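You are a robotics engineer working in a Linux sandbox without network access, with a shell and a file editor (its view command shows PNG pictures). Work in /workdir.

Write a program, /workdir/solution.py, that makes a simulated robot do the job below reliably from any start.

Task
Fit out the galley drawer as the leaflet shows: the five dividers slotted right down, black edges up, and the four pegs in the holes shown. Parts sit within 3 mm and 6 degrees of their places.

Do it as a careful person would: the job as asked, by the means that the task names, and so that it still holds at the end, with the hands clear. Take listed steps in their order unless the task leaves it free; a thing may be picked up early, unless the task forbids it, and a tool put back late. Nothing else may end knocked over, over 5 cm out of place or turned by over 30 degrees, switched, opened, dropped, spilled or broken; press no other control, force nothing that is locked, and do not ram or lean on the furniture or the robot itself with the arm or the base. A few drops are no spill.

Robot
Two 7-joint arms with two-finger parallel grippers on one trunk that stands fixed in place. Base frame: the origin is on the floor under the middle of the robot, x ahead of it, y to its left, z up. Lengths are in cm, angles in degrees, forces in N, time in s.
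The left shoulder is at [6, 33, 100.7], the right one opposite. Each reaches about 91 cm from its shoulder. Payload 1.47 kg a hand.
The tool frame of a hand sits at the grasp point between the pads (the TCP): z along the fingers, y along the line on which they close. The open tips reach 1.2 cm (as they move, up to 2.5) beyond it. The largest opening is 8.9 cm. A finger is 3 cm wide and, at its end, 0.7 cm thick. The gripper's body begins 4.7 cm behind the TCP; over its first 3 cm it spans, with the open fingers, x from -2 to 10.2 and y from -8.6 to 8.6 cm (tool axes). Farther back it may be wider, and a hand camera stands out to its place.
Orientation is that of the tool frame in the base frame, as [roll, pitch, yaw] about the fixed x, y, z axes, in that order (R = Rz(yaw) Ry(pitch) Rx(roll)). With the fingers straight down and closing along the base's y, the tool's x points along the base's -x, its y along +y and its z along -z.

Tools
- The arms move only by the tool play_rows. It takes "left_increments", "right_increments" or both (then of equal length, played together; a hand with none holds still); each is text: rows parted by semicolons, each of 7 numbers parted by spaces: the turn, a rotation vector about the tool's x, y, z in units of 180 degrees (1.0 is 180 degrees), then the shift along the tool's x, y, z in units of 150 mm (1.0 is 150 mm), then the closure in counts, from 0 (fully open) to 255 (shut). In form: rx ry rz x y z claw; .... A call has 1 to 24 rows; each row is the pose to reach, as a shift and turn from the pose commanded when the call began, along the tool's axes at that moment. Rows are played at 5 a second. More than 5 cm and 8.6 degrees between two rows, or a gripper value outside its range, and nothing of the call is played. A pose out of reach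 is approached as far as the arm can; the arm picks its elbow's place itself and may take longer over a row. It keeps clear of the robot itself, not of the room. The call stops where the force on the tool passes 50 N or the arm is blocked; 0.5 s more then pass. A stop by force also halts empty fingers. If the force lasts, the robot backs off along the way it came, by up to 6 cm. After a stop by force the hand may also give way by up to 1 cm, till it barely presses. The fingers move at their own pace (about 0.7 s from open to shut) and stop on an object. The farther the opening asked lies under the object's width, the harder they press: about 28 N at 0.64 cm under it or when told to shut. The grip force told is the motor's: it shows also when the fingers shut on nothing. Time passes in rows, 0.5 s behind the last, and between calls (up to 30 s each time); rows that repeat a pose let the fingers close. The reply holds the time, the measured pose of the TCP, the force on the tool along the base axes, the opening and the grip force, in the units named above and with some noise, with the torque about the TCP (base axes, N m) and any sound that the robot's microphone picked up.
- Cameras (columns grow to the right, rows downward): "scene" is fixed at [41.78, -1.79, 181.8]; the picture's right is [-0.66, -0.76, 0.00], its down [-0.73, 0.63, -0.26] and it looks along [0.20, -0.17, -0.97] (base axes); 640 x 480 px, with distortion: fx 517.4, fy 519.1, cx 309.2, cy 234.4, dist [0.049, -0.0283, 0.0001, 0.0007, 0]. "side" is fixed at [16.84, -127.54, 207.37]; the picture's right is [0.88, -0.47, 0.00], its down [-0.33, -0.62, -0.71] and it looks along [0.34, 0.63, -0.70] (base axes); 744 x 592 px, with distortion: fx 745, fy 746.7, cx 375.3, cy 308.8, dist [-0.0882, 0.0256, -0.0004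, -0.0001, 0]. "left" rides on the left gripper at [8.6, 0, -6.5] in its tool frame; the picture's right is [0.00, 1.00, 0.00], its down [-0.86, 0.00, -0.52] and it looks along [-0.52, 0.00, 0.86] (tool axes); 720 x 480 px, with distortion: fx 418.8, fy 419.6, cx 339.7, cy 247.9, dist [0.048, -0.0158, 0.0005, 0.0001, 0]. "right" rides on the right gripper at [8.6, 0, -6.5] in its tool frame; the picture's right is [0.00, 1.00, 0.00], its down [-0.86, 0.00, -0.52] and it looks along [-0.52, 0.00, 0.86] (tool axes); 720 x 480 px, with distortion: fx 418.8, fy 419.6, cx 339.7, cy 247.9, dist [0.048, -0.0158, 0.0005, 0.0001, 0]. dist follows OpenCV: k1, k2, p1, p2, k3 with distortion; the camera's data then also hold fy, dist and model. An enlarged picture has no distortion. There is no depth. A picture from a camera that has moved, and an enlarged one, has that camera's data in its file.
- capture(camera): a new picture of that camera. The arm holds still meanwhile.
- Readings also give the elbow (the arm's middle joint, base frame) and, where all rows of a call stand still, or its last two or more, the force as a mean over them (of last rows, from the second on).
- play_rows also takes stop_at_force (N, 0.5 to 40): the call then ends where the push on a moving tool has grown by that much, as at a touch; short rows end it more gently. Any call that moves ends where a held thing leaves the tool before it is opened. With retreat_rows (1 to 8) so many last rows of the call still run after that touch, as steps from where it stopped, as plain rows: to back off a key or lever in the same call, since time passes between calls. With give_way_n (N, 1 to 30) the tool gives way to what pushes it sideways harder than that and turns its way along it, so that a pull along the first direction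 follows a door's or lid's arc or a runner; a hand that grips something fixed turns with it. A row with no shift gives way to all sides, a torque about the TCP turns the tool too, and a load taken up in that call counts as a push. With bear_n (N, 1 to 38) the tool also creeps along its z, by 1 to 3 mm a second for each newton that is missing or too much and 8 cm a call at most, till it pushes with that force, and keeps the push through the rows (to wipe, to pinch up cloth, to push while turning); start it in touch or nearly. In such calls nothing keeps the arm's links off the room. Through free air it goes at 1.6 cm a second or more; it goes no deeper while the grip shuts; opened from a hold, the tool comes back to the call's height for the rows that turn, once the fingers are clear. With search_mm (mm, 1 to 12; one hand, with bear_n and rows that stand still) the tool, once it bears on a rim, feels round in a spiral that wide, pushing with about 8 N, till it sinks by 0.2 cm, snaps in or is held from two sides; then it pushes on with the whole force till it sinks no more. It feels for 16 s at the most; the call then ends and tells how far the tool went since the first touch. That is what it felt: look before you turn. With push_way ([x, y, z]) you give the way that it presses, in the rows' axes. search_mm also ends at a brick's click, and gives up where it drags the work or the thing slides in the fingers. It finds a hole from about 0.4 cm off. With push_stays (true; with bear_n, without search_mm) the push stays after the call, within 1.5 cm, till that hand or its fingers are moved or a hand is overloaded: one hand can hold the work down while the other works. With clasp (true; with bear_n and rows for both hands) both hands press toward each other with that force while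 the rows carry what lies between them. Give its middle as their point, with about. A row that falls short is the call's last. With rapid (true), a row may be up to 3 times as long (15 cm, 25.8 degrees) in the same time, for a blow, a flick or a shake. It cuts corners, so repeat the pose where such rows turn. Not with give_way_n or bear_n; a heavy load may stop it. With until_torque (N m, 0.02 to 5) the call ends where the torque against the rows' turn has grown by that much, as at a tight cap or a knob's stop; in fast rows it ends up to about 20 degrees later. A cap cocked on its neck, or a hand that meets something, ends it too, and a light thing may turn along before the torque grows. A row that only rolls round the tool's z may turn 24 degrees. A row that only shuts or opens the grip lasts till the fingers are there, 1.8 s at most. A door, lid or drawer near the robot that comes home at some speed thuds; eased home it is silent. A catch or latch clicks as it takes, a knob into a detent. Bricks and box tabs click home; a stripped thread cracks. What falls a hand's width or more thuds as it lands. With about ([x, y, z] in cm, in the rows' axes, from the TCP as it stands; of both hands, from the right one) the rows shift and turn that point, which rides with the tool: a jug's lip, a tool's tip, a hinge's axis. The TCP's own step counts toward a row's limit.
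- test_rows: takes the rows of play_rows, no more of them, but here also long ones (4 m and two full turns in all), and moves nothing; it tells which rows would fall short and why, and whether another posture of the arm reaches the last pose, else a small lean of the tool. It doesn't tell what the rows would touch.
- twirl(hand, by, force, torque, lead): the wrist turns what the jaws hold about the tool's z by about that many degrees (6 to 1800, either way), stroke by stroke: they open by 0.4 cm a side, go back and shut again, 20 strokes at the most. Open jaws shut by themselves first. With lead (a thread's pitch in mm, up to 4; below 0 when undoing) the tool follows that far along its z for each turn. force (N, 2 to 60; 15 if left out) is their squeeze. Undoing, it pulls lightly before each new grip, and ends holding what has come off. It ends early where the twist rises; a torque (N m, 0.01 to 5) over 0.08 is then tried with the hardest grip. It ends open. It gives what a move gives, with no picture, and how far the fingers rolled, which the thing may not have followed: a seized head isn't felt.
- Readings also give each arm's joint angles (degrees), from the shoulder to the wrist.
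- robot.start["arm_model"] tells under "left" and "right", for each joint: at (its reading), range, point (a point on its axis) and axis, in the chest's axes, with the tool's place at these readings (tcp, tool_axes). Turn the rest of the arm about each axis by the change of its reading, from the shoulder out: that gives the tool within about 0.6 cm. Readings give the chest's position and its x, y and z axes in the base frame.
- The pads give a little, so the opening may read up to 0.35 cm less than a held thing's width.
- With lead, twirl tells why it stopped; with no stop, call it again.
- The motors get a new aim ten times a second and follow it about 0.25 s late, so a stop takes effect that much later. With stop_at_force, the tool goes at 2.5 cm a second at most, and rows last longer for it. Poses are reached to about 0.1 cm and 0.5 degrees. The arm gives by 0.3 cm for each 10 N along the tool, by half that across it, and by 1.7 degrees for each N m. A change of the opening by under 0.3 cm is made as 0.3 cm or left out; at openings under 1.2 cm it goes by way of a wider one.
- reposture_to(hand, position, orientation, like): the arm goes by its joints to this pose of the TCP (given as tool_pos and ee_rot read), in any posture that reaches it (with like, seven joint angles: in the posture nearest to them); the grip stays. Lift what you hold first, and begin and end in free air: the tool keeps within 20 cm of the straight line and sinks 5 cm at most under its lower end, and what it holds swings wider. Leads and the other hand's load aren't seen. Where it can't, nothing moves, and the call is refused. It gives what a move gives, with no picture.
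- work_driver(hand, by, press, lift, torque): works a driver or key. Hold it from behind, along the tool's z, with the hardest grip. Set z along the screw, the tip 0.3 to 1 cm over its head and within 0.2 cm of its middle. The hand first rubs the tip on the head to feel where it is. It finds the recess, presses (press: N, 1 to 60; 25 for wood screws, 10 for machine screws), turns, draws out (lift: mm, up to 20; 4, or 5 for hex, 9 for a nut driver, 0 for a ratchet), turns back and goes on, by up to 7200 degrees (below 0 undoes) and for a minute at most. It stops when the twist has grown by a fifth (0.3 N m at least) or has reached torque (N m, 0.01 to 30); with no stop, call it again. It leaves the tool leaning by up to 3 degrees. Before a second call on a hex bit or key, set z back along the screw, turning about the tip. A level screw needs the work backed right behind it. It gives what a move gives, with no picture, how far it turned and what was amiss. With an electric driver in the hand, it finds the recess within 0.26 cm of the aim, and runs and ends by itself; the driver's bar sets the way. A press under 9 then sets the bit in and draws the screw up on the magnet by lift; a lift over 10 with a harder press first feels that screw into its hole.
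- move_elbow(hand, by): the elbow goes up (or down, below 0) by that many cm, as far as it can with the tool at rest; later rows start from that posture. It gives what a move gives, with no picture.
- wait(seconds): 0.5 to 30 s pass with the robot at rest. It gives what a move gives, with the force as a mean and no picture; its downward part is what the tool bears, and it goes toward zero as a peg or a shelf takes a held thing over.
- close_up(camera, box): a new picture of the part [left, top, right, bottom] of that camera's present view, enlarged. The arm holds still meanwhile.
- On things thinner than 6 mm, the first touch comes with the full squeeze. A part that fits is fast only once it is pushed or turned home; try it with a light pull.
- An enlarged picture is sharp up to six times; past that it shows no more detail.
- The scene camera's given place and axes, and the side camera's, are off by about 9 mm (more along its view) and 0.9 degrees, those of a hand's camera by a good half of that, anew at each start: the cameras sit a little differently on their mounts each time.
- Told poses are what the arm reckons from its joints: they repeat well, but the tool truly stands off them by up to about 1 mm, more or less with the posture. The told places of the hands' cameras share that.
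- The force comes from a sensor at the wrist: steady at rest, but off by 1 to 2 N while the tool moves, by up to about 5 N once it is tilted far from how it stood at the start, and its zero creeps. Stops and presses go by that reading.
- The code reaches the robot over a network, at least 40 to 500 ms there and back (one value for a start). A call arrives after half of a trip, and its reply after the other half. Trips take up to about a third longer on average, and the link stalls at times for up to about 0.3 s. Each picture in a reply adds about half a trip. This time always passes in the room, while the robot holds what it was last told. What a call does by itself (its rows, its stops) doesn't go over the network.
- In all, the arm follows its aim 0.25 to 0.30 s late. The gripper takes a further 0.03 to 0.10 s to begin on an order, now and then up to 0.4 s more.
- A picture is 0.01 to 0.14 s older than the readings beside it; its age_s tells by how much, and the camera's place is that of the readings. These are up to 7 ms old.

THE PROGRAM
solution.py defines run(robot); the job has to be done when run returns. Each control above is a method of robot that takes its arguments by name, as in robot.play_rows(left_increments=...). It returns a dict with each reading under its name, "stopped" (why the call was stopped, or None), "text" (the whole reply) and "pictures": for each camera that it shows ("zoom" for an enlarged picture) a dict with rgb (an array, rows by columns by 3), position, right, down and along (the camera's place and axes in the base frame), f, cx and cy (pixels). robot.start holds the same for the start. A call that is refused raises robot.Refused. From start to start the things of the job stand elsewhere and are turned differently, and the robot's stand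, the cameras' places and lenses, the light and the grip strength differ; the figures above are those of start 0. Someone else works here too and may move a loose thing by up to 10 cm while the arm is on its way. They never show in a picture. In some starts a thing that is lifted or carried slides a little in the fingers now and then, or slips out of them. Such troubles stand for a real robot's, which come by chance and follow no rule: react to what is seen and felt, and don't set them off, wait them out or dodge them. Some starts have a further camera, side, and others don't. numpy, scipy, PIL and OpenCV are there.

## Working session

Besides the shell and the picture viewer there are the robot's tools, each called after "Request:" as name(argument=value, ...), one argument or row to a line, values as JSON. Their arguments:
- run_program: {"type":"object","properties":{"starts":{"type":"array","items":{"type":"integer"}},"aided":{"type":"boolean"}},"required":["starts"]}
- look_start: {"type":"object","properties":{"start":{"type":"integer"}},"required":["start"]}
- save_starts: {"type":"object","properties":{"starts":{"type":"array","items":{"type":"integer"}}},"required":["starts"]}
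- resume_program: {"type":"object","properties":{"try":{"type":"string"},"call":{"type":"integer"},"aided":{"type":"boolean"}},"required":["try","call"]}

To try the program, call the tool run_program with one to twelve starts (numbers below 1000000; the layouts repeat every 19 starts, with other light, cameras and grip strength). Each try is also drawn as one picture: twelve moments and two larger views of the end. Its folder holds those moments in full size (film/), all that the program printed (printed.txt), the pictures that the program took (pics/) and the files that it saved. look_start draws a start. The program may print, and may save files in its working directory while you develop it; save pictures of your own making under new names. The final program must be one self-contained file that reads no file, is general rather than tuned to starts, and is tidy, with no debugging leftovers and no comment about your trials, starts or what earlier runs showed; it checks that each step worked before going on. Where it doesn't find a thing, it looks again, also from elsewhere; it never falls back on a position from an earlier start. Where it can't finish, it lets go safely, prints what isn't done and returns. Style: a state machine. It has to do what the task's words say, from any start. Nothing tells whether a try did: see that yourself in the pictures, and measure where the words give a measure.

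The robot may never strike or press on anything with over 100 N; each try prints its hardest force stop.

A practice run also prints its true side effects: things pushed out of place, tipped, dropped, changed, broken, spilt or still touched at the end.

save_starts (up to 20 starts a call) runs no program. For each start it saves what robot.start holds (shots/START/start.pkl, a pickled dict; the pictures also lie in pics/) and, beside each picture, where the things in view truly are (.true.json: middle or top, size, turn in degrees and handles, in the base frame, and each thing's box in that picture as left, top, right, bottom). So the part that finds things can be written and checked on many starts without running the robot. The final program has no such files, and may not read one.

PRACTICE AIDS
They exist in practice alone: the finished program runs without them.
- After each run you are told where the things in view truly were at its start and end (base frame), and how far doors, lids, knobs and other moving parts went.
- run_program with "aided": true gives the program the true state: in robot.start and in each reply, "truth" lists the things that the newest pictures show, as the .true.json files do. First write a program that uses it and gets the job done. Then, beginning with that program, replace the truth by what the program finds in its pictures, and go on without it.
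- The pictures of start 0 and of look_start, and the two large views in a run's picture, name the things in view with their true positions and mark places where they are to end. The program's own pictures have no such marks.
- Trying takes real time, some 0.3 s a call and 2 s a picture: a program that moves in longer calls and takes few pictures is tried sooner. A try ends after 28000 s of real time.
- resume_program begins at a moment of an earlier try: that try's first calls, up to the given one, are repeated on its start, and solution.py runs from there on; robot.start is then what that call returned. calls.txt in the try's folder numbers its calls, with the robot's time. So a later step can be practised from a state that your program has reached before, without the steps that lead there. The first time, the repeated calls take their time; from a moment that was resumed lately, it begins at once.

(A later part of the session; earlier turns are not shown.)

```bash
cd /workdir; sed -n 1,400p mod/50_planner.py
```

```text
# ------------------------------------------------------------------------------------- planning

LIFT = 7.2          # height from which parts go in, and to which they are lifted
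PICK_PLAY = 1.4     # how much wider than a part the fingers are when they come for it
TIGHT_PLAY = 0.7    # the same, where there is little room
SEAT_PLAY = 1.0     # and when they let go of it in the drawer
HANDOVER_COST = 5.0


class Grasp(namedtuple("Grasp", "tool back width cost graze becomes", defaults=(0, None))):
    """The tool's pose in a part's frame, the pose from which it comes in, and the width gripped.

    The fingertips may meet what the part lies on `graze` short of that pose. A part that is taken
    askew turns as the fingers shut, and the grasp `becomes` another.
    """

    @property
    def held(self):
        return self.becomes or self

    def turned(self, turn):
        return self._replace(tool=turn @ self.tool, back=turn @ self.back,
                             becomes=self.becomes and self.becomes.turned(turn))


# A hand's grasp of a part at some place: the part's pose there, the posture and the fingers' play.
Access = namedtuple("Access", "cost hand grasp frame joints play")
# A part is taken by an access and brought to its goal: a seat, a pose to which it is slid, or none.
Plan = namedtuple("Plan", "cost part goal access")


def cheapest(plans):
    return min(filter(None, plans), key=lambda plan: plan.cost, default=None)


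def make_grasps(kind, ways):
    """Grasps from (tool, width, cost, ...), as far as the hand fits on the thing."""
    found = []
    for tool, width, *rest in ways:
        if hand_shape(width + PICK_PLAY).gaps(kind.shape, tool[None])[0] > 0.3:
            backs = tool @ pose(position=[(0, 0, -7), (4.5, 0, -6), (-4.5, 0, -6)])
            clear = hand_shape(0.0).gaps(kind.shape, backs, enough=2.2)
            found.append(Grasp(tool, backs[clear.argmax()], width, *rest))
    return found


def pads_at(axes, contact, inset, width):
    """The tool pose at which the middles of the fingertips pass a point by `inset`."""
    return pose(axes, contact - (tip_depth(width) - inset) * axes[:, 2])


def corners_at(axes, spot, down, width):
    """The tool pose at which the fingertips' corners that lead towards `down` are beside a spot."""
    lead = 1.5 * np.sign(np.round(dot(axes[:, 0], down), 6)) * axes[:, 0]
    return pads_at(axes, spot - lead, 0, width)


@cache
def grasps(kind):
    """The usual ways to hold a kind of thing."""
    ways = []
    if kind is Peg:
        for tilt, roll, z in product((0, 20, 35, 50, 65, 80, 100, 120, 140, 160), (0, 180),
                                     (-1.6, -0.6, 0.6, 1.5, 2.4)):
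            ways.append((pads_at(tool_axes(0, tilt, roll), z * Z, 1.1, 2), 2, 0.1 * abs(z - 1.5)))
    elif kind is Drawer:
        walls = [(0, (x, -12.15, 5.2), 2.7) for x in range(-13, 14, 2) if abs(x) > 4]
        walls += [(90, (x, y, 5.2), 1.2) for x in (-16.6, 16.6) for y in range(-8, 9, 2)]
        tilts = (-35, -18, 0, 18, 35)
        for (heading, contact, width), tilt, roll in product(walls, tilts, (0, 180)):
            ways.append((pads_at(tool_axes(heading, tilt, roll), contact, 1.2, width), width,
                         (tilt / 50) ** 2))
    else:
        for tilt, roll, x in product((-70, -58, -45, -32, -18, 0, 18, 32, 45, 58, 70), (0, 180),
                                     np.arange(-8.4, 8.5, 1.2)):
            sine, cosine = abs(np.sin(np.radians(tilt))), np.cos(np.radians(tilt))
            depth = min(2.3, 2.9 - 1.5 * sine)
            inset = min(depth / 2 / cosine, 1.8)
            contact = (x, 0, 2.5 - depth + inset * cosine)
            tool = pads_at(tool_axes(0, tilt, roll), contact, inset, 0.6)
            ways.append((tool, 0.6, (x / 5) ** 2 + (tilt / 70) ** 2))
    return make_grasps(kind, ways)


def edge_grasps(kind):
    """Across both long edges of a divider that lies about flat."""
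    for x, tilt, roll, side, skew in product((-9.6, -6, 0, 6, 8.5), range(-45, 46, 15), (0, 180),
                                             (90, -90), range(-21, 22, 7)):
        if abs(x) < kind.HALF_LENGTH - 1:
            down = spin(X, side + skew) @ -Z
            spot = x * X + (2.5 * abs(down[2]) - 0.3 * abs(down[1]) + 0.75) * down
            yield (corners_at(spin(X, side + skew) @ tool_axes(0, tilt, roll), spot, down, 5), 5,
                   (x / 7) ** 2 + (tilt / 30) ** 2 + abs(skew) / 15, 0.8)


def skew_grasps(kind):
    """Over the black edge of a divider that leans."""
    for x, tilt, roll, skew in product((-7, -3.5, 0, 3.5, 7), range(-45, 46, 15), (0, 180),
                                       (-45, -30, -15, 15, 30, 45)):
        sine, cosine = abs(np.sin(np.radians(skew))), np.cos(np.radians(skew))
        depth = 1.4 + abs(tilt) / 90 + 0.3 * sine
        width = 0.6 * cosine + (depth + 0.3 * sine) * sine / cosine
        turn, top, axes = spin(X, skew), np.array([x, 0, 2.5]), tool_axes(0, tilt, roll)
        spot = top + turn @ (0, -np.sign(skew) * (width / 2 - 0.3 * cosine), -depth)
        cost = 2 + (x / 5) ** 2 + (tilt / 50) ** 2 + abs(skew) / 20
        for square in make_grasps(kind, [(corners_at(axes, top - depth * Z, -Z, 0.6), 0.6, cost)]):
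            yield corners_at(turn @ axes, spot, turn @ -Z, width), width, cost, 0.4, square


def shallow_peg_grasps():
    """With the very fingertips: by the body, by the pin, or from end to end."""
    for roll, aside in product((0, 180), (-1.1, 0, 1.1)):
        for tilt, z in product(range(0, 166, 15), (-1.7, -0.4, 1.3, 2.4, 3.1)):
            axes = tool_axes(0, tilt, roll)
            if z < 3 or tilt < 70:
                cost = 1.5 + max(z - 2, 0)
                yield pads_at(axes, z * Z + aside * axes[:, 0], 0.55, 2), 2, cost, 0.35
        for tilt, z in ((180, -2.65), (160, -2.95)):
            axes = tool_axes(0, tilt, roll)
            yield pads_at(axes, z * Z + aside * axes[:, 0], 0, 1), 1, 3, 0.2
        yield pads_at(tool_axes(0, 90, roll + 90), aside * Y, 0.6, 7), 7, 3, 0.3


@cache
def rescue_grasps(kind):
    """More ways to hold a part, for one that lies flat, aslant or upside down."""
    if kind is Peg:
        return make_grasps(Peg, shallow_peg_grasps())
    leaning = make_grasps(kind, skew_grasps(kind))
    return (make_grasps(kind, edge_grasps(kind)) + leaning + relay_grasps(kind)
            + [grasp.turned(pose(spin(X, 180))) for grasp in grasps(kind) + leaning])


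@cache
def relay_grasps(kind):
    """Grasps by the ends, which leave most of a part free for the other hand."""
    if kind is Peg:
        return [grasp for grasp in grasps(Peg) if grasp.tool[2, 3] < -1.5]
    end = (kind.HALF_LENGTH - 1.5) * X
    return make_grasps(kind, [
        (pads_at(tool_axes(0, -side * tilt, roll), side * end, 1.2, 0.6), 0.6, 2)
        for side, tilt, roll in product((-1, 1), (70, 90, 110, 135), (0, 180))])


def presses(ridge):
    """Ways to set the shut fingertips on a line, in a level frame at its middle, x along it."""
    for share, heading, tilt, aside in product((0.15, 0.5, 0.85), range(0, 360, 90), (0, 20, 35),
                                               (-1.2, 0, 1.2)):
        axes, spot = tool_axes(heading, tilt), ridge[0] + share * (ridge[1] - ridge[0])
        if not (tilt and aside):
            tool = corners_at(axes, spot + aside * axes[:, 0], -Z, 0)
            yield Grasp(tool, shifted(tool, LIFT * Z), 0, abs(share - 0.5) + tilt / 30, 0.7)


@cache
def seat_tools(seat):
    """Tool poses in the drawer's frame, by turn and grasp, and which of them have room there."""
    options = grasps(seat.kind)
    tools = (seat.frame @ seat.kind.alike)[:, None] @ np.array([grasp.tool for grasp in options])
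    around = sum((other.kind.shape.at(other.frame) for other in divider_seats()
                  if other.kind is not seat.kind and seat.kind is not Cross), Drawer.shape)
    gaps = hand_shape(seat.kind.THICKNESS, SEAT_PLAY).gaps(around, tools.reshape(-1, 4, 4), 1.0)
    return tools, gaps.reshape(tools.shape[:2]) > 0.35


def reach_cost(arm, tools):
    """Low where the hand points away from its shoulder, camera up, with reach to spare."""
    outward = unit((tools[..., :3, 3] - arm.shoulder) * (1, 1, 0))
    camera, fingers = tools[..., :3, 0], tools[..., :3, 2]
    ahead = unit((camera + fingers) * (1, 1, 0))
    slack = arm.slack(tools)
    cost = (0.7 * (1 - dot(ahead, outward)) + 3 * np.maximum(-camera[..., 2], 0)
            + 4 * np.maximum(fingers[..., 2] + 0.3, 0) + 3 / np.maximum(slack + 0.5, 1))
    return np.where(slack > 0.6, cost, np.inf)


def overhang(points, loaded):
    """How far points are beyond a hand's working space: towards the robot, and to the side."""
    near, side = (62, 46) if loaded else (28, 80)
    return np.stack([near - points[..., 0], abs(points[..., 1]) - side], -1)


class World:
    """All that is known to stand on the table."""

    def __init__(self):
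        self.table = 74.0
        self.drawer = self.leaflet = self.outline = None
        self.boards, self.parts = [], []

    def things(self, *without):
        return [thing for thing in [self.drawer, self.leaflet, *self.boards, *self.parts]
                if thing and thing not in without]

    def obstacles(self, *without):
        shape = MAST + table_top(self.table) + joined(self.things(*without))
        if not self.leaflet:
            shape += Boxes.spanning((52, 140, -100, 100, 0, self.table + 9),
                                    (78, 140, -60, 60, 0, self.table + 28))
        return shape

    def put_drawer(self, frame):
        """Notes the drawer's pose, and with it that of the parts in it."""
        self.drawer.pose = frame
        for part in self.parts:
            if part.seat:
                part.pose = self.drawer.pose @ part.seat.frame

    def riders(self):
        """The parts in or on the drawer."""
        into = inverse(self.drawer.pose)
        return [part for part in self.parts
                if (abs(apply(into, part.position)[:2]) < Drawer.OUTER).all()]

    def slide_drawer(self, frame):
        """Notes a move of the drawer, with all that rides in it."""
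        for part in self.riders():
            part.pose = frame @ inverse(self.drawer.pose) @ part.pose
        self.drawer.pose = frame

    def note_outline(self):
        """Notes the area between the things as they stand at first: there the table surely is."""
        if self.outline is None:
            corners = joined(self.things()).corners()[..., :2].reshape(-1, 2)
            self.outline = ConvexHull(corners).equations

    def inland(self, points):
        """How far points are inside that area."""
        return -(points[..., :2] @ self.outline[:, :2].T + self.outline[:, 2]).max(-1)

    def racked(self, part):
        return part.upright and abs(part.position[2] - self.table - 2.9) < 0.25

    def astray(self, part):
        """Whether a part is neither in its board nor on the table, clear of the drawer."""
        if isinstance(part, Divider):
            return not self.racked(part)
        return part.position[2] > self.table + 4.8 or part.boxes().gap(self.drawer.boxes()) < 0.5

    def covered(self, part):
        """Whether another loose part lies on this one."""
        others = joined(other for other in self.parts if other is not part and not other.seat)
        points = part.boxes().edge_points(40) + 0.3 * Z
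        return others.hide(part.position + 1000 * Z, points, 0.1).any()

    def note_boards(self):
        """Works out from the dividers that stand in them where the boards are."""
        for kind in (Cross, Comb):
            group = [part for part in self.parts if type(part) is kind and self.racked(part)]
            old = [board for board in self.boards if board.kind is kind]
            if len(group) < (1 if old else kind.COUNT):
                continue
            axes = spin(Z, angle_about(Z, X, group[0].pose[:3, 0]))
            foot = np.r_[group[0].position[:2], self.table]
            boards = [Board(pose(axes, foot - y * axes[:, 1]), kind) for y in Board.slots(kind)]
            boards = [board for board in boards if all(map(board.holds, group))]
            if boards:
                last = (old or boards)[0].position
                new = min(boards, key=lambda board: length(board.position - last))
                self.boards = [board for board in self.boards if board.kind is not kind] + [new]


class Planner:
    """Chooses grasps, postures and ways that keep clear of everything."""

    def __init__(self, world, hands):
        self.world, self.hands = world, hands
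        self.tried, self.dragged = [], []   # grasps and shifts tried since a part was last lifted

    def other(self, hand):
        return self.hands[OTHER[hand.name]]

    @staticmethod
    def posture(hand, tool, obstacles, near=None):
        for joints in hand.arm.postures(tool, near)[:90:6]:
            if hand.arm.shape(joints).gap(obstacles, 0.5) > 0:
                return joints
        return None

    @staticmethod
    def can_slide(hand, joints, tool, obstacles):
        """Whether the arm is clear at a tool pose if it goes there straight from a posture."""
        ends = hand.arm.postures(tool)
        nearest = ends[np.argsort(length(ends - joints, axis=1))[:1]]
        return any(hand.arm.shape(end).gap(obstacles) > 0 for end in nearest)

    def rest(self, hand):
        """A posture beside the table, out of the cameras' way."""
        tool = pose(tool_axes(0, 10), (35, 43 * SIDE[hand.name], self.world.table + 27))
        return hand.arm.postures(tool)[0]

    def accesses(self, hand, part, frame, play, options=None, margin=0.2):
        """The grasps by which a hand can take a part from `frame` or put it there, best first."""
        options = options or grasps(type(part))
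        obstacles = self.world.obstacles(part)
        frames = frame @ part.alike
        tools, backs = (frames[:, None] @ np.array([grasp[k] for grasp in options]) for k in (0, 1))
        tools = tools @ pose(position=[-grasp.graze * Z for grasp in options])
        way = [tools, (2 * tools + backs) / 3, backs, shifted(tools, LIFT / 3 * Z),
               shifted(tools, LIFT * Z)]
        costs = np.max([reach_cost(hand.arm, poses) for poses in way], 0)
        gaps = np.full(costs.shape, 1.5)
        widths = np.array([grasp.width for grasp in options])
        for poses, width in product(way, set(widths)):
            open_ = np.isfinite(costs) & (gaps > margin) & (widths == width)
            gaps[open_] = np.minimum(gaps[open_],
                                     hand_shape(width, play).gaps(obstacles, poses[open_], 1.5))
        costs = np.where(gaps > margin, costs + 0.5 / np.maximum(gaps, 0.1), np.inf)
        found = []
        for n, grasp in enumerate(options):
            for k in np.argsort(costs[:, n])[:min(3, np.isfinite(costs[:, n]).sum())]:
                joints = self.posture(hand, tools[k, n], obstacles)
                if joints is not None:
                    cost = costs[k, n] + grasp.cost
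                    found.append(Access(cost, hand, grasp, frames[k], joints, play))
                    break
        return sorted(found, key=lambda access: access.cost)

    def picks(self, part, frame, options=None):
        """All accesses to a part at `frame`, best first; tight ones only if there is no other."""
        options = [grasp for grasp in options or grasps(type(part)) + rescue_grasps(type(part))
                   if sum(grasp is other for other in self.tried) < 2]
        for play in (PICK_PLAY, TIGHT_PLAY):
            found = [access for hand in self.hands.values()
                     for access in self.accesses(hand, part, frame, play, options, play / 7)]
            if found:
                break
        return sorted(found, key=lambda access: access.cost)

    def seatings(self, hand, part, seat, options=None, margin=0.25):
        """The accesses by which a hand can seat a part; none if a loose part is in the way."""
        frame = self.world.drawer.pose @ seat.frame
        loose = joined(other for other in self.world.parts if other is not part and not other.seat)
        if part.shape.gaps(loose, shifted(frame, np.outer((0, 0.5, 1), LIFT * Z))).min() < 0.2:
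            return []
        return self.accesses(hand, part, frame, SEAT_PLAY, options, margin)

    def seat_grasps(self, part, seat):
        """For each hand the (cost, grasp) pairs that serve a seat."""
        return {hand: [(place.cost, place.grasp) for place in self.seatings(hand, part, seat)[:40]]
                for hand in self.hands.values()}

    @staticmethod
    def partners(part, mine, theirs):
        """Those of the (cost, grasp) pairs `theirs` that leave room for my grasp, best first."""
        if not theirs:
            return []
        turns = part.alike[::max(1, len(part.alike) // 12)]
        options = [(cost, grasp.turned(turn)) for (cost, grasp), turn in product(theirs, turns)]
        wrists = np.array([grasp.tool for _, grasp in options]) - mine.tool
        gaps = np.minimum(length(wrists @ (0, 0, -25, 1), axis=1) / 4 - 6.4, 1.5)
        widths = np.array([grasp.width for _, grasp in options])
        for (a, b), width in product(((0, 0), (0, 1), (1, 0)), set(widths)):
            open_ = np.flatnonzero((gaps > 0.4) & (widths == width))
            poses = np.array([options[n][1][b] for n in open_]).reshape(-1, 4, 4)
            gaps[open_] = np.minimum(gaps[open_], hand_shape(width, PICK_PLAY).gaps(
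                hand_shape(mine.width, PICK_PLAY).at(mine[a]), poses, 1.5))
        return sorted(((cost + 0.7 / gap, grasp) for (cost, grasp), gap in zip(options, gaps)
                       if gap > 0.4), key=lambda option: option[0])

    def takers(self, giver, part, mine, serving, relay):
        """The other hand's (cost, grasp) pairs for taking a part over, best first.

        They serve the seat; with `relay`, they let the giver take the part back in a way that does.
        """
        if not relay:
            return self.partners(part, mine, serving[self.other(giver)])[:10]
        relays = self.partners(part, mine, [(0, grasp) for grasp in relay_grasps(type(part))])
        return [(cost + HANDOVER_COST + more, grasp) for cost, grasp in relays[:8]
                for more, _ in self.partners(part, grasp, serving[giver])[:1]]

    def handovers(self, giver, part, mine, seat):
        """Ways to pass a part on, each as the other hand's grasp and the postures of both."""
        serving = self.seat_grasps(part, seat)
        for relay in (False, True):
            for _, theirs in self.takers(giver, part, mine, serving, relay):
                for postures in islice(self.meetings(giver, part, mine, theirs), 2):
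                    yield theirs, *postures

    def direct_pickup(self, part, picks, seat):
        """The best plan in which one of the picks serves the seat as it is, or None."""
        plans = []
        for hand in {pick.hand.name: pick.hand for pick in picks}.values():
            mine = [pick for pick in picks if pick.hand is hand]
            places = self.seatings(hand, part, seat, [pick.grasp.held for pick in mine])
            plans += [Plan(pick.cost + place.cost - pick.grasp.cost, part, seat, pick)
                      for pick, place in product(mine, places) if place.grasp is pick.grasp.held]
        return cheapest(plans)

    def pickup(self, part, frame, seat):
        """The easiest plan to bring a part from `frame` to a seat, perhaps handed over; or None."""
        picks = self.picks(part, frame, grasps(type(part))) if frame[2, 2] > 0.98 else []
        picks = picks or self.picks(part, frame)
        best = self.direct_pickup(part, picks, seat)
        serving = picks and self.seat_grasps(part, seat)
        for relay, pick in chain(product([False], picks[:80]), product([True], picks[:15])):
            if best and best.cost < pick.cost + HANDOVER_COST * (1 + relay) + 1:
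                continue
            for cost, theirs in self.takers(pick.hand, part, pick.grasp.held, serving, relay)[:2]:
                plan = Plan(pick.cost + HANDOVER_COST + cost, part, seat, pick)
```

```bash
cd /workdir; sed -n 400,680p mod/50_planner.py; cat mod/90_debug.py; cat tmp/x.py
```

```text
                plan = Plan(pick.cost + HANDOVER_COST + cost, part, seat, pick)
                if cheapest([best, plan]) is plan and any(
                        self.meetings(pick.hand, part, pick.grasp.held, theirs)):
                    best = plan
        return best

    def pickup_by_stage(self, peg, seat, spare_seats):
        """A plan that leaves a peg in a spare hole from which the other hand can take it on."""
        plans, picks = [], self.picks(peg, peg.pose)
        for stage in spare_seats:
            frame = self.world.drawer.pose @ stage.frame
            first = self.direct_pickup(peg, picks, stage)
            second = first and self.direct_pickup(peg, self.picks(peg, frame, grasps(Peg)), seat)
            if second:
                plans.append(first._replace(cost=first.cost + second.cost))
        return cheapest(plans)

    def pickup_by_rest(self, part, seat=None):
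        """A plan to lay a part down, if need be where it can be taken anew for a seat; or None."""
        for pick in self.picks(part, part.pose)[:12:3]:
            if self.resting_place(pick.hand, part, pick.grasp.held, seat, 0 if seat else 1.2):
                return Plan(pick.cost, part, seat, pick)
        return None

    def resting_place(self, hand, part, grasp, seat, fall):
        """An access by which a held part can be left `fall` over a board or the table, or None.

        With a seat, it is one from which the part can be brought there.
        """
        world = self.world
        turns = (spin(Z, np.arange(0, 360, 30))[:, None] @ part.RESTS).reshape(-1, 3, 3)
        heights = -apply(pose(turns), part.shape.corners().reshape(-1, 3))[..., 2].min(1)
        spots = grid(range(58, 84, 3), range(-54, 55, 3), [world.table])
        grounds = [(spots[world.inland(spots) > 3], None)] + [
            (apply(board.pose, [(0, sum(board.kind.BOARD[2:]) / 2, board.HEIGHT)]), board)
            for board in world.boards]
        frames, costs = [], []
        for spots, ground in grounds:
            here = pose(turns, spots[:, None] + heights[:, None] * Z).reshape(-1, 4, 4)
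            gaps = part.shape.gaps(joined(world.things(part, ground)), here, 6.0)
            frames.append(here[gaps > 1.5])
            costs.append(reach_cost(hand.arm, frames[-1] @ grasp.tool) - gaps[gaps > 1.5] / 2)
        frames, costs = np.concatenate(frames), np.concatenate(costs)
        if seat:
            onward = [reach_cost(taker.arm, frames @ turn @ theirs.tool) + cost
                      for taker, serving in self.seat_grasps(part, seat).items()
                      for (cost, theirs), turn in product(serving[:40:4], part.alike[::6])]
            costs += np.min(onward, 0) if onward else np.inf
        best = frames[np.argsort(costs)[:min(60, np.isfinite(costs).sum())]]
        accesses = (access for frame in shifted(best, fall * Z)
                    for access in self.accesses(hand, part, frame, PICK_PLAY, [grasp], 0.1))
        for access in islice(accesses, 4):
            if not seat or self.pickup(part, shifted(access.frame, -fall * Z), seat):
                return access
        return None

    def lifts(self, hand):
        """The shifts that lift a part just taken: up, and also inland if it stands far out."""
        world, spot = self.world, hand.part.position
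        ways = sorted(10 * ring(12), key=lambda by: -world.inland(spot + by))
        for by in ways[:4] if world.inland(spot) < 6 else ():
            tools = shifted(hand.tool, np.linspace(1.5 * Z, LIFT * Z + by, 12))
            if (hand.shape().gaps(world.obstacles(hand.part), tools[1:]).min() > 1
                    and hand.arm.slack(tools).min() > 2
                    and self.can_slide(hand, hand.joints, tools[-1], world.obstacles(hand.part))):
                return [1.5 * Z, LIFT * Z + by]
        return [LIFT * Z]

    def drag(self, part):
        """A plan to slide a part that cannot be taken to where there is more room, or None."""
        world, ridge = self.world, part.ridge()
        heading = angle_about(Z, X, ridge[1] - ridge[0])
        level = Thing(pose(spin(Z, heading), ridge.mean(0)), FLAT_PLAY)
        others = joined(world.things(part))
        spots = pose(position=np.linspace(*ridge, 7))
        choices = []
        for way, distance in product(ring(8), (0.7, 1.4, 3, 6, 9, 12)):
            by = level.pose[:3, :3] @ way * distance
            gaps = part.shape.gaps(others, shifted(part.pose, np.linspace(0, by, 9) + 0.3 * Z), 0.0)
            if (gaps.min() > gaps[0] - 0.15 and world.inland(part.position + by) > 2
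                    and sum(angle_between(by, old) < 25 for old in self.dragged) < 2):
                room = [POINT.gaps(others, shifted(spots, shift + 3 * Z), 4.0).mean()
                        for shift in (0 * Z, by)]
                if room[1] > room[0] + 0.1:
                    choices.append((room[1] - room[0] - 0.02 * distance, way * distance, by))
        plans = []
        for gain, shift, by in sorted(choices, key=lambda choice: -choice[0]):
            # A peg rolls, by half the fingers' way; they must not run off it meanwhile.
            rolled = shift * Y * (type(part) is Peg)
            options = [grasp for grasp in presses(apply(inverse(level.pose), ridge))
                       if not rolled.any() or abs(grasp.tool[1, 0]) > 0.99
                       and abs(grasp.tool[1, 3] + rolled[1]) < 1.45]
            goal = level.pose @ pose(position=shift + rolled)
            plan = options and cheapest(self.slides(level, goal, options, 0))
            if plan:
                taken = bool(self.picks(part, shifted(part.pose, by)))
                plans.append(plan._replace(cost=-gain - 10 * taken, part=part))
                if taken or len(plans) == 5:
                    break
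        return cheapest(plans)

    def slides(self, thing, goal, options, play):
        """Plans in which one grasp serves a thing both where it is and at `goal`."""
        for hand in self.hands.values():
            ends = self.accesses(hand, thing, goal, play, options)
            for first, last in product(self.accesses(hand, thing, thing.pose, play, options), ends):
                if first.grasp is last.grasp:
                    yield Plan(first.cost + last.cost, thing, goal, first)

    def handy_drawer_poses(self, home, jobs):
        """Poses near `home` that bring the (part, seat) jobs into better reach, the best first."""
        drawer = self.world.drawer
        moves = grid((0, -2, -3.5, -5, -6.5, -8), range(-4, 5, 2), range(-14, 15, 7))
        frames = pose(spin(Z, moves[:, 2]) @ home[:3, :3], home[:3, 3] + moves * (1, 1, 0))
        frames = np.concatenate([drawer.pose[None], frames])
        costs = np.r_[0, 4 + 0.3 * length(moves[:, :2], axis=1) + 0.12 * abs(moves[:, 2])]
        for part, seat in jobs:
            options = grasps(seat.kind)
            tools, free = seat_tools(seat)
            sources = (part.pose @ part.alike)[:, None] @ [grasp.tool for grasp in options]
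            picks, places = [], []
            for hand in self.hands.values():
                picks.append(reach_cost(hand.arm, sources).min(0)
                             + [grasp.cost for grasp in options])
                place = np.full((len(frames),) + free.shape, np.inf)
                poses = frames[:, None] @ tools[free]
                place[:, free] = np.maximum(reach_cost(hand.arm, poses),
                                            reach_cost(hand.arm, shifted(poses, LIFT * Z)))
                places.append(place.min(1))
            direct = (np.array(picks)[:, None] + places).min((0, 2))
            passed = HANDOVER_COST + min(np.min(picks), 10) + np.min(places, (0, 2))
            costs += np.minimum(np.minimum(direct, passed), 40)
        return [frames[k] for k in np.argsort(costs) if costs[k] < costs[0]]

    def drawer_move(self, goal):
        """The hand and grasp with which the drawer can be slid to `goal` untouched, or None."""
        drawer, world = self.world.drawer, self.world
        start, motion = drawer.pose, untwist(inverse(drawer.pose) @ goal)
        way = np.array([start @ twist(motion * share) for share in np.linspace(0, 1, 6)])
        for thing in world.things(drawer, *world.riders()):
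            gaps = drawer.shape.gaps(thing.boxes(), way, 5.0)
            if gaps.min() < min(gaps[0] - 0.2, 4.5 if isinstance(thing, Part) else 0.4):
                return None
        plans = []
        for hand in self.hands.values():
            starts = self.accesses(hand, drawer, start, PICK_PLAY, margin=0.3)
            world.slide_drawer(goal)
            ends = self.accesses(hand, drawer, goal, PICK_PLAY, margin=0.3)
            world.slide_drawer(start)
            for first, last in product(starts, ends):
                if first.grasp is last.grasp:
                    # Sliding friction has a line of action; a grip on it need bear no torque.
                    torque = (np.cross(first.grasp.tool[:3, 3], motion[:3])[2]
                              - 14 ** 2 * np.radians(motion[5]))
                    cost = first.cost + last.cost + 0.5 * abs(torque) / (length(motion[:3]) + 1)
                    plans.append(Plan(cost, drawer, goal, first))
        return cheapest(plans)

    def drawer_moves(self):
        """Plans to slide the drawer a little way off, on the table, the shortest first."""
        start = self.world.drawer.pose
        goals = [pose(spin(Z, turn) @ start[:3, :3], start[:3, 3] + (x, y, 0))
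                 for turn, x, y in product((0, 20, -20), (0, -3, -6), (0, 4, -4)) if x or y]
        goals = [goal for goal in goals if self.world.inland(goal[:3, 3]) > 5.5]
        goals.sort(key=lambda goal: length(untwist(inverse(start) @ goal) * (1, 1, 1, 0, 0, 0.25)))
        return list(islice(filter(None, map(self.drawer_move, goals)), 12))

    def meetings(self, giver, part, mine, theirs):
        """Pairs of postures in which the giver offers a part and the other hand stands ready."""
        taker, obstacles = self.other(giver), self.world.obstacles(part)
        axes = tool_axes(*grid(range(-180, 180, 20), range(0, 101, 20), range(-180, 180, 30)).T)
        spots = grid((62, 68), (-8, 0, 8), (17, 23)) + self.world.table * Z
        frames = pose((axes @ mine.tool[:3, :3].T)[:, None], spots).reshape(-1, 4, 4)
        spread = SIDE[giver.name] * (frames @ (mine.tool - theirs.tool) @ (0, 0, -25, 1))[:, 1]
        costs = (reach_cost(giver.arm, frames @ mine.tool) + 0.05 * frames[:, 2, 3]
                 + reach_cost(taker.arm, frames @ theirs.tool) + 0.1 * np.maximum(25 - spread, 0))
        frames = frames[np.argsort(costs)[:min(600, np.isfinite(costs).sum())]]
        shape = part.shape
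        for grasp, k in product((mine, theirs), (0, 1)):
            shape += hand_shape(grasp.width, PICK_PLAY).at(grasp[k])
        for frame in frames[shape.gaps(obstacles, frames) > 2.5][:80:2]:
            offer = self.posture(giver, frame @ mine.tool,
                                 obstacles + hand_shape(theirs.width).at(frame @ theirs.back))
            if offer is not None:
                ready = self.posture(taker, frame @ theirs.back, obstacles + giver.arm.shape(offer)
                                     + hand_shape(mine.width).at(frame @ mine.back))
                goal = frame @ theirs.tool
                if ready is not None and self.can_slide(taker, ready, goal, obstacles):
                    yield offer, ready

    def viewpoints(self, hand, points, heading, tilt, distance):
        """Postures from which a hand's camera sees the points about as wished, best first."""
        ways = grid(range(-180, 180, 15), range(-20, 61, 10), (0.8, 1, 1.2, 1.45))
        axes = tool_axes(ways[:, 0], ways[:, 1] + 31) @ CAMERA_MOUNT[:3, :3]
        eyes = np.mean(points, 0) - distance * ways[:, 2:] * axes[:, :, 2]
        tools = pose(axes, eyes) @ inverse(CAMERA_MOUNT)
        costs = (reach_cost(hand.arm, tools) * 0.5 + ((ways[:, 1] - tilt) / 25) ** 2
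                 + (((ways[:, 0] - heading + 180) % 360 - 180) / 50) ** 2 + 4 * abs(ways[:, 2] - 1))
        order = np.argsort(costs)[:min(300, np.isfinite(costs).sum())]
        other = self.other(hand)
        obstacles = self.world.obstacles() + other.boxes()
        order = order[hand_shape(hand.opening).gaps(obstacles, tools[order], 4.0) > 3.5]
        screens = joined(self.world.things(other.part)) + other.boxes()
        hidden = [screens.hide(eyes[k], points).mean() for k in order]
        for k in order[np.argsort(costs[order] + 8 * np.array(hidden))]:
            joints = self.posture(hand, tools[k], obstacles, hand.joints)
            if joints is not None:
                yield joints

    @staticmethod
    def passable(hand, start, end, obstacles):
        """Whether the straight move of the joints is clear and keeps a load over the table."""
        steps = np.linspace(start, end, int(abs(end - start).max() / 2.5) + 3)
        tools = hand.arm.tool(steps)
        path = tools[:, :3, 3]
        beyond = overhang(path, hand.part)
        if (beyond > np.maximum(beyond[[0, -1]].max(0) + 1, 0)).any():
            return False
        gaps = hand.shape().gaps(obstacles, tools)
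        gone, to_go = (length(path - path[k], axis=1) for k in (0, -1))
        needed = np.minimum(2.0, np.minimum(gaps[0] + 0.1 * gone, gaps[-1] + 0.1 * to_go) - 0.15)
        if (gaps < needed).any():
            return False
        least = min(hand.arm.shape(start).gap(obstacles), 0) - 0.5
        for joints, tool in zip(steps[3:-3:4], tools[3:-3:4]):
            load = hand.part.shape.at(tool @ hand.hold) if hand.part else Boxes()
            if hand.arm.shape(joints).gap(obstacles + load, 0.5) < least:
                return False
        return True

    def route(self, hand, goal):
        """Postures that lead to the goal without touching anything, or None."""
        obstacles = self.world.obstacles(hand.part) + self.other(hand).boxes()
        known, random = {}, np.random.default_rng(0)

        def clear(a, b):
            key = (*a, *b)
            if key not in known:
                known[key] = self.passable(hand, a, b, obstacles)
            return known[key]

        def free(joints):
            return (joints is not None and hand.arm.shape(joints).gap(obstacles) > 0
                    and hand.shape().at(hand.arm.tool(joints)).gap(obstacles) > 1.5
                    and (not hand.part or overhang(hand.arm.tool(joints)[:3, 3], True).max() < 3))

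        def exits(end):
            """Ways out of an end of the route: none, or by a posture higher up or farther back."""
            tool = hand.arm.tool(end)
            inward = unit((hand.arm.shoulder - tool[:3, 3]) * (1, 1, 0))
            shifts = [5 * Z + inward, 11 * Z + 5 * inward, 18 * Z + 10 * inward, -8 * tool[:3, 2]]
            postures = [self.posture(hand, shifted(tool, by), obstacles, end) for by in shifts]
            return [[]] + [[joints] for joints in postures if free(joints) and clear(end, joints)]

        def middles():
            """No posture half way, then high ones over the table, then any."""
            yield []
            half = (hand.joints + goal) / 2
            tool = hand.arm.tool(half)
            spot = (62, tool[1, 3] / 2 + 12 * SIDE[hand.name], self.world.table + 32)
            upright = tool_axes(angle_about(Z, X, tool[:3, 0] + tool[:3, 2]), 10)
            for axes in (tool[:3, :3], upright):
                yield [self.posture(hand, pose(axes, spot), obstacles, half)]
            yield [self.rest(hand)]
            for _ in range(60):
                yield [np.clip(half + random.normal(size=7) * 25, *(hand.arm.range + (10, -10)).T)]

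        if clear(hand.joints, goal):
            return [goal]
        pairs = sorted(product(enumerate(exits(hand.joints)), enumerate(exits(goal))),
                       key=lambda pair: pair[0][0] + pair[1][0])
        for middle in (middle for middle in middles() if all(map(free, middle))):
            for (_, first), (_, last) in pairs:
                way = (first or [hand.joints]) + middle + (last or [goal])
                if all(map(clear, way, way[1:])):
                    return first + middle + last + [goal]
        return None




# ======== DEV ONLY
import pickle as _pk, time as _tm, traceback as _tb
np.set_printoptions(precision=2, suppress=True, linewidth=200)
_LOG = []; _FITS = []; _J = [None]; _T = [0]; _TRUTH = [None]; _NP = [0]; _LIMIT = [3000, 1000]; _CPU0 = [0]
def _log(*a): _LOG.append('%6.1f ' % _T[0] + ' '.join(str(x) for x in a))
_print = print
def print(*a):
    _log('!!', *a)
    if not str(a[0]).startswith('Not done'): _print('%.0fs' % _T[0], str(a[0]).replace(' has slipped from the fingers', ' slip').replace(' divider', '').replace(' the ', ' '))
def _wrap(cls, name, after):
    f = getattr(cls, name)
    def g(self, *a, **k):
        r = f(self, *a, **k); after(self, r, *a, **k); return r
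    g.__name__ = name; setattr(cls, name, g)
def _cmd(self, r, control, **k):
    _T[0] = r['time_s']
    if _T[0] > _LIMIT[0]: raise RuntimeError('dev time limit')
    if r.get('stopped'): _log('   STOP', control, r['stopped'])
    for key in r:
        if 'sound' in key and r[key]: _log('   SOUND', r[key])
_wrap(Rig, 'command', _cmd)
_wrap(Hand, 'read', lambda s, r, reply: setattr(s, 'force', np.array(reply[s.name + '_ft_force'])))
_c0 = Rig.command
def _c1(self, control, **k):
    try: r = _c0(self, control, **k)
    except self.robot.Refused as e:
        _log('   REFUSED', control, e, self.hands[k['hand']].joints.round() if 'hand' in k else '', np.round(k.get('like', 0))); raise
    except Setback:
        _log('   SLIP in', control, *[(h.name, h.tool[:3, 3].round(1), h.tool[:3, 2]) for h in self.hands.values()]); raise
    if 'search_mm' in k: _log('   FEEL', r['text'][:260].replace(chr(10), ' | '), [h.tool[:3, 3] for h in self.hands.values()])
    return r
Rig.command = _c1
_wrap(Rig, 'slide', lambda s, r, h, g, *a, **k: _log('  slide', h.name, r, 'to', g[:3, 3], 'err', h.tool[:3, 3] - g[:3, 3], 'rot %.2f' % length(untwist(inverse(g) @ h.tool)[3:]), 'F', h.force, 'w', h.opening, 'slack %.1f' % h.arm.slack(h.tool)))
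_wrap(Rig, 'grip', lambda s, r, h, o: _log('  grip', h.name, round(o, 1), '->', h.opening, h.force))
_wrap(Rig, 'repose', lambda s, r, h, q: _log('  repose', h.name, r, h.tool[:3, 3].round(), 'dq %.0f' % abs(q - h.joints).max(), 'w', h.opening))
_vi = View.__init__
def _vinit(self, camera, picture, shape):
    _vi(self, camera, picture, shape); self.index = _NP[0]; _NP[0] += 1
    _PICS.append(dict({k: v for k, v in picture.items() if k != 'rgb'}, cam=camera.name, png=cv2.imencode('.jpg', picture['rgb'][..., ::-1], [1, 97, cv2.IMWRITE_JPEG_SAMPLING_FACTOR, cv2.IMWRITE_JPEG_SAMPLING_FACTOR_444])[1], shape=(shape.frames, shape.halves), t=_T[0]))
_PICS = []; View.__init__ = _vinit
_fit = fit; _QUIET = [0]
def fit(views, freedoms, others=(), reach=0.8, calibrate=False):
    before = {t: t.pose for t in freedoms}
    r = _fit(views, freedoms, others, reach, calibrate)
    if not _QUIET[0]:
        _FITS.append(dict(views=[(v.index, v.camera.offset, v.camera.spread, v.slip) for v in views], things=[(type(t).__name__, before[t], t.pose, freedoms[t]) for t in freedoms], others=[(type(t).__name__, t.pose, t.shape.frames, t.shape.halves) for t in others if t not in freedoms], reach=reach))
        _log(' fit#%d' % (len(_FITS) - 1), [v.index for v in views], *['%s %d/%d/%d d=%s' % (t.name[:5], *r[t], np.r_[t.position - before[t][:3, 3], untwist(t.pose @ inverse(before[t]))[3:]]) for t in freedoms])
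    return r
def _quiet(f, show):
    def g(*a, **k):
        _QUIET[0] += 1; t0 = _tm.process_time()
        try: r = f(*a, **k)
        finally: _QUIET[0] -= 1
        show(r, _tm.process_time() - t0, *a); return r
    return g
def _desc(t): return '%s%s t%.0f %d/%d/%d' % (t.name[:3], t.position.round(1), angle_between(t.pose[:3, 2], Z), *t.agreement)
search = _quiet(search, lambda r, t, kind, views, *a: _log(' search', [v.index for v in views], r and _desc(r)))
def _showfm(r, t, views, table, known, hints):
    pk = lambda ts: [(type(t).__name__, t.pose, t.shape.frames, t.shape.halves, t.play) for t in ts]
    _FITS.append(dict(views=[(v.index, v.camera.offset, v.camera.spread, v.slip) for v in views], table=table, known=pk(known), hints=pk(hints), found=pk(r)))
    _log(' missing#%d %.0fs' % (len(_FITS) - 1, t), [v.index for v in views], *map(_desc, r))
find_missing = _quiet(find_missing, _showfm)
def _state(name):
    f = getattr(Job, name)
    def g(self):
        p = self.plan
        _log('STATE', name, *(['%s %s cost %.1f tool' % (p.access.hand.name, p.goal if name == 'pick' else (p.goal - p.access.frame)[:2, 3], p.cost), p.access.grasp.tool[:3, 3], p.access.grasp.tool[:3, 2], 'W%.1f+%.1f%s' % (p.access.grasp.width, p.access.play, ' GRAZE' * bool(p.access.grasp.graze)), p.part.position.round(1), 't%.0f' % angle_between(p.part.pose[:3, 2], Z)] if name in ('pick', 'move_drawer', 'drag') else []))
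        if _STOP(self, name): return None
        if _tm.process_time() - _CPU0[0] > _LIMIT[1] and name != 'finish': _print('CPU LIMIT'); return None
        return f(self)
    g.__name__ = name; setattr(Job, name, g)
def _STOP(job, name): return False
for _n in 'survey calibrate read_leaflet find_parts choose move_drawer pick carry hand_over insert put_drawer_back recover finish inspect press set_down drag'.split():
    if hasattr(Job, _n): _state(_n)
_wrap(Job, 'calibrate', lambda s, r: _log('CAL', s.world.drawer.position, *['%s %s' % (n, c.offset) for n, c in s.rig.cameras.items()]))
_wrap(Job, 'read_leaflet', lambda s, r: _log('HOLES', [tuple(x.frame[:2, 3].tolist()) for x in s.seats[5:]]))
def run(robot):
    job = Job(robot); t0 = _CPU0[0] = _tm.process_time()
    try: job.run()
    except Exception: _log(_tb.format_exc()); _print(_tb.format_exc()[-600:])
    finally:
        _print('END t=%.0f cpu=%.0f setbacks=%d open=%d' % (_T[0], _tm.process_time() - t0, job.setbacks, len(job.open_seats())))
        open('log.txt', 'w').write('\n'.join(_LOG) + '\n'); _pk.dump((_PICS, _FITS), open('fits.pkl', 'wb'))
_LIMIT[:]=[4500,1800]
_choose=Job.choose; _NO=[0]
def _ch(self):
    try: r=_choose(self); _NO[0]=0; return r
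    except Setback:
        _NO[0]+=1
        if _NO[0]>=2: _print('GIVE UP',[(p.name[:3],p.position.round(1).tolist(),round(angle_between(p.pose[:3,2],Z))) for p in self.loose(self.open_seats()[0].kind)]); return None
        raise
_ch.__name__='choose'; Job.choose=_ch
```

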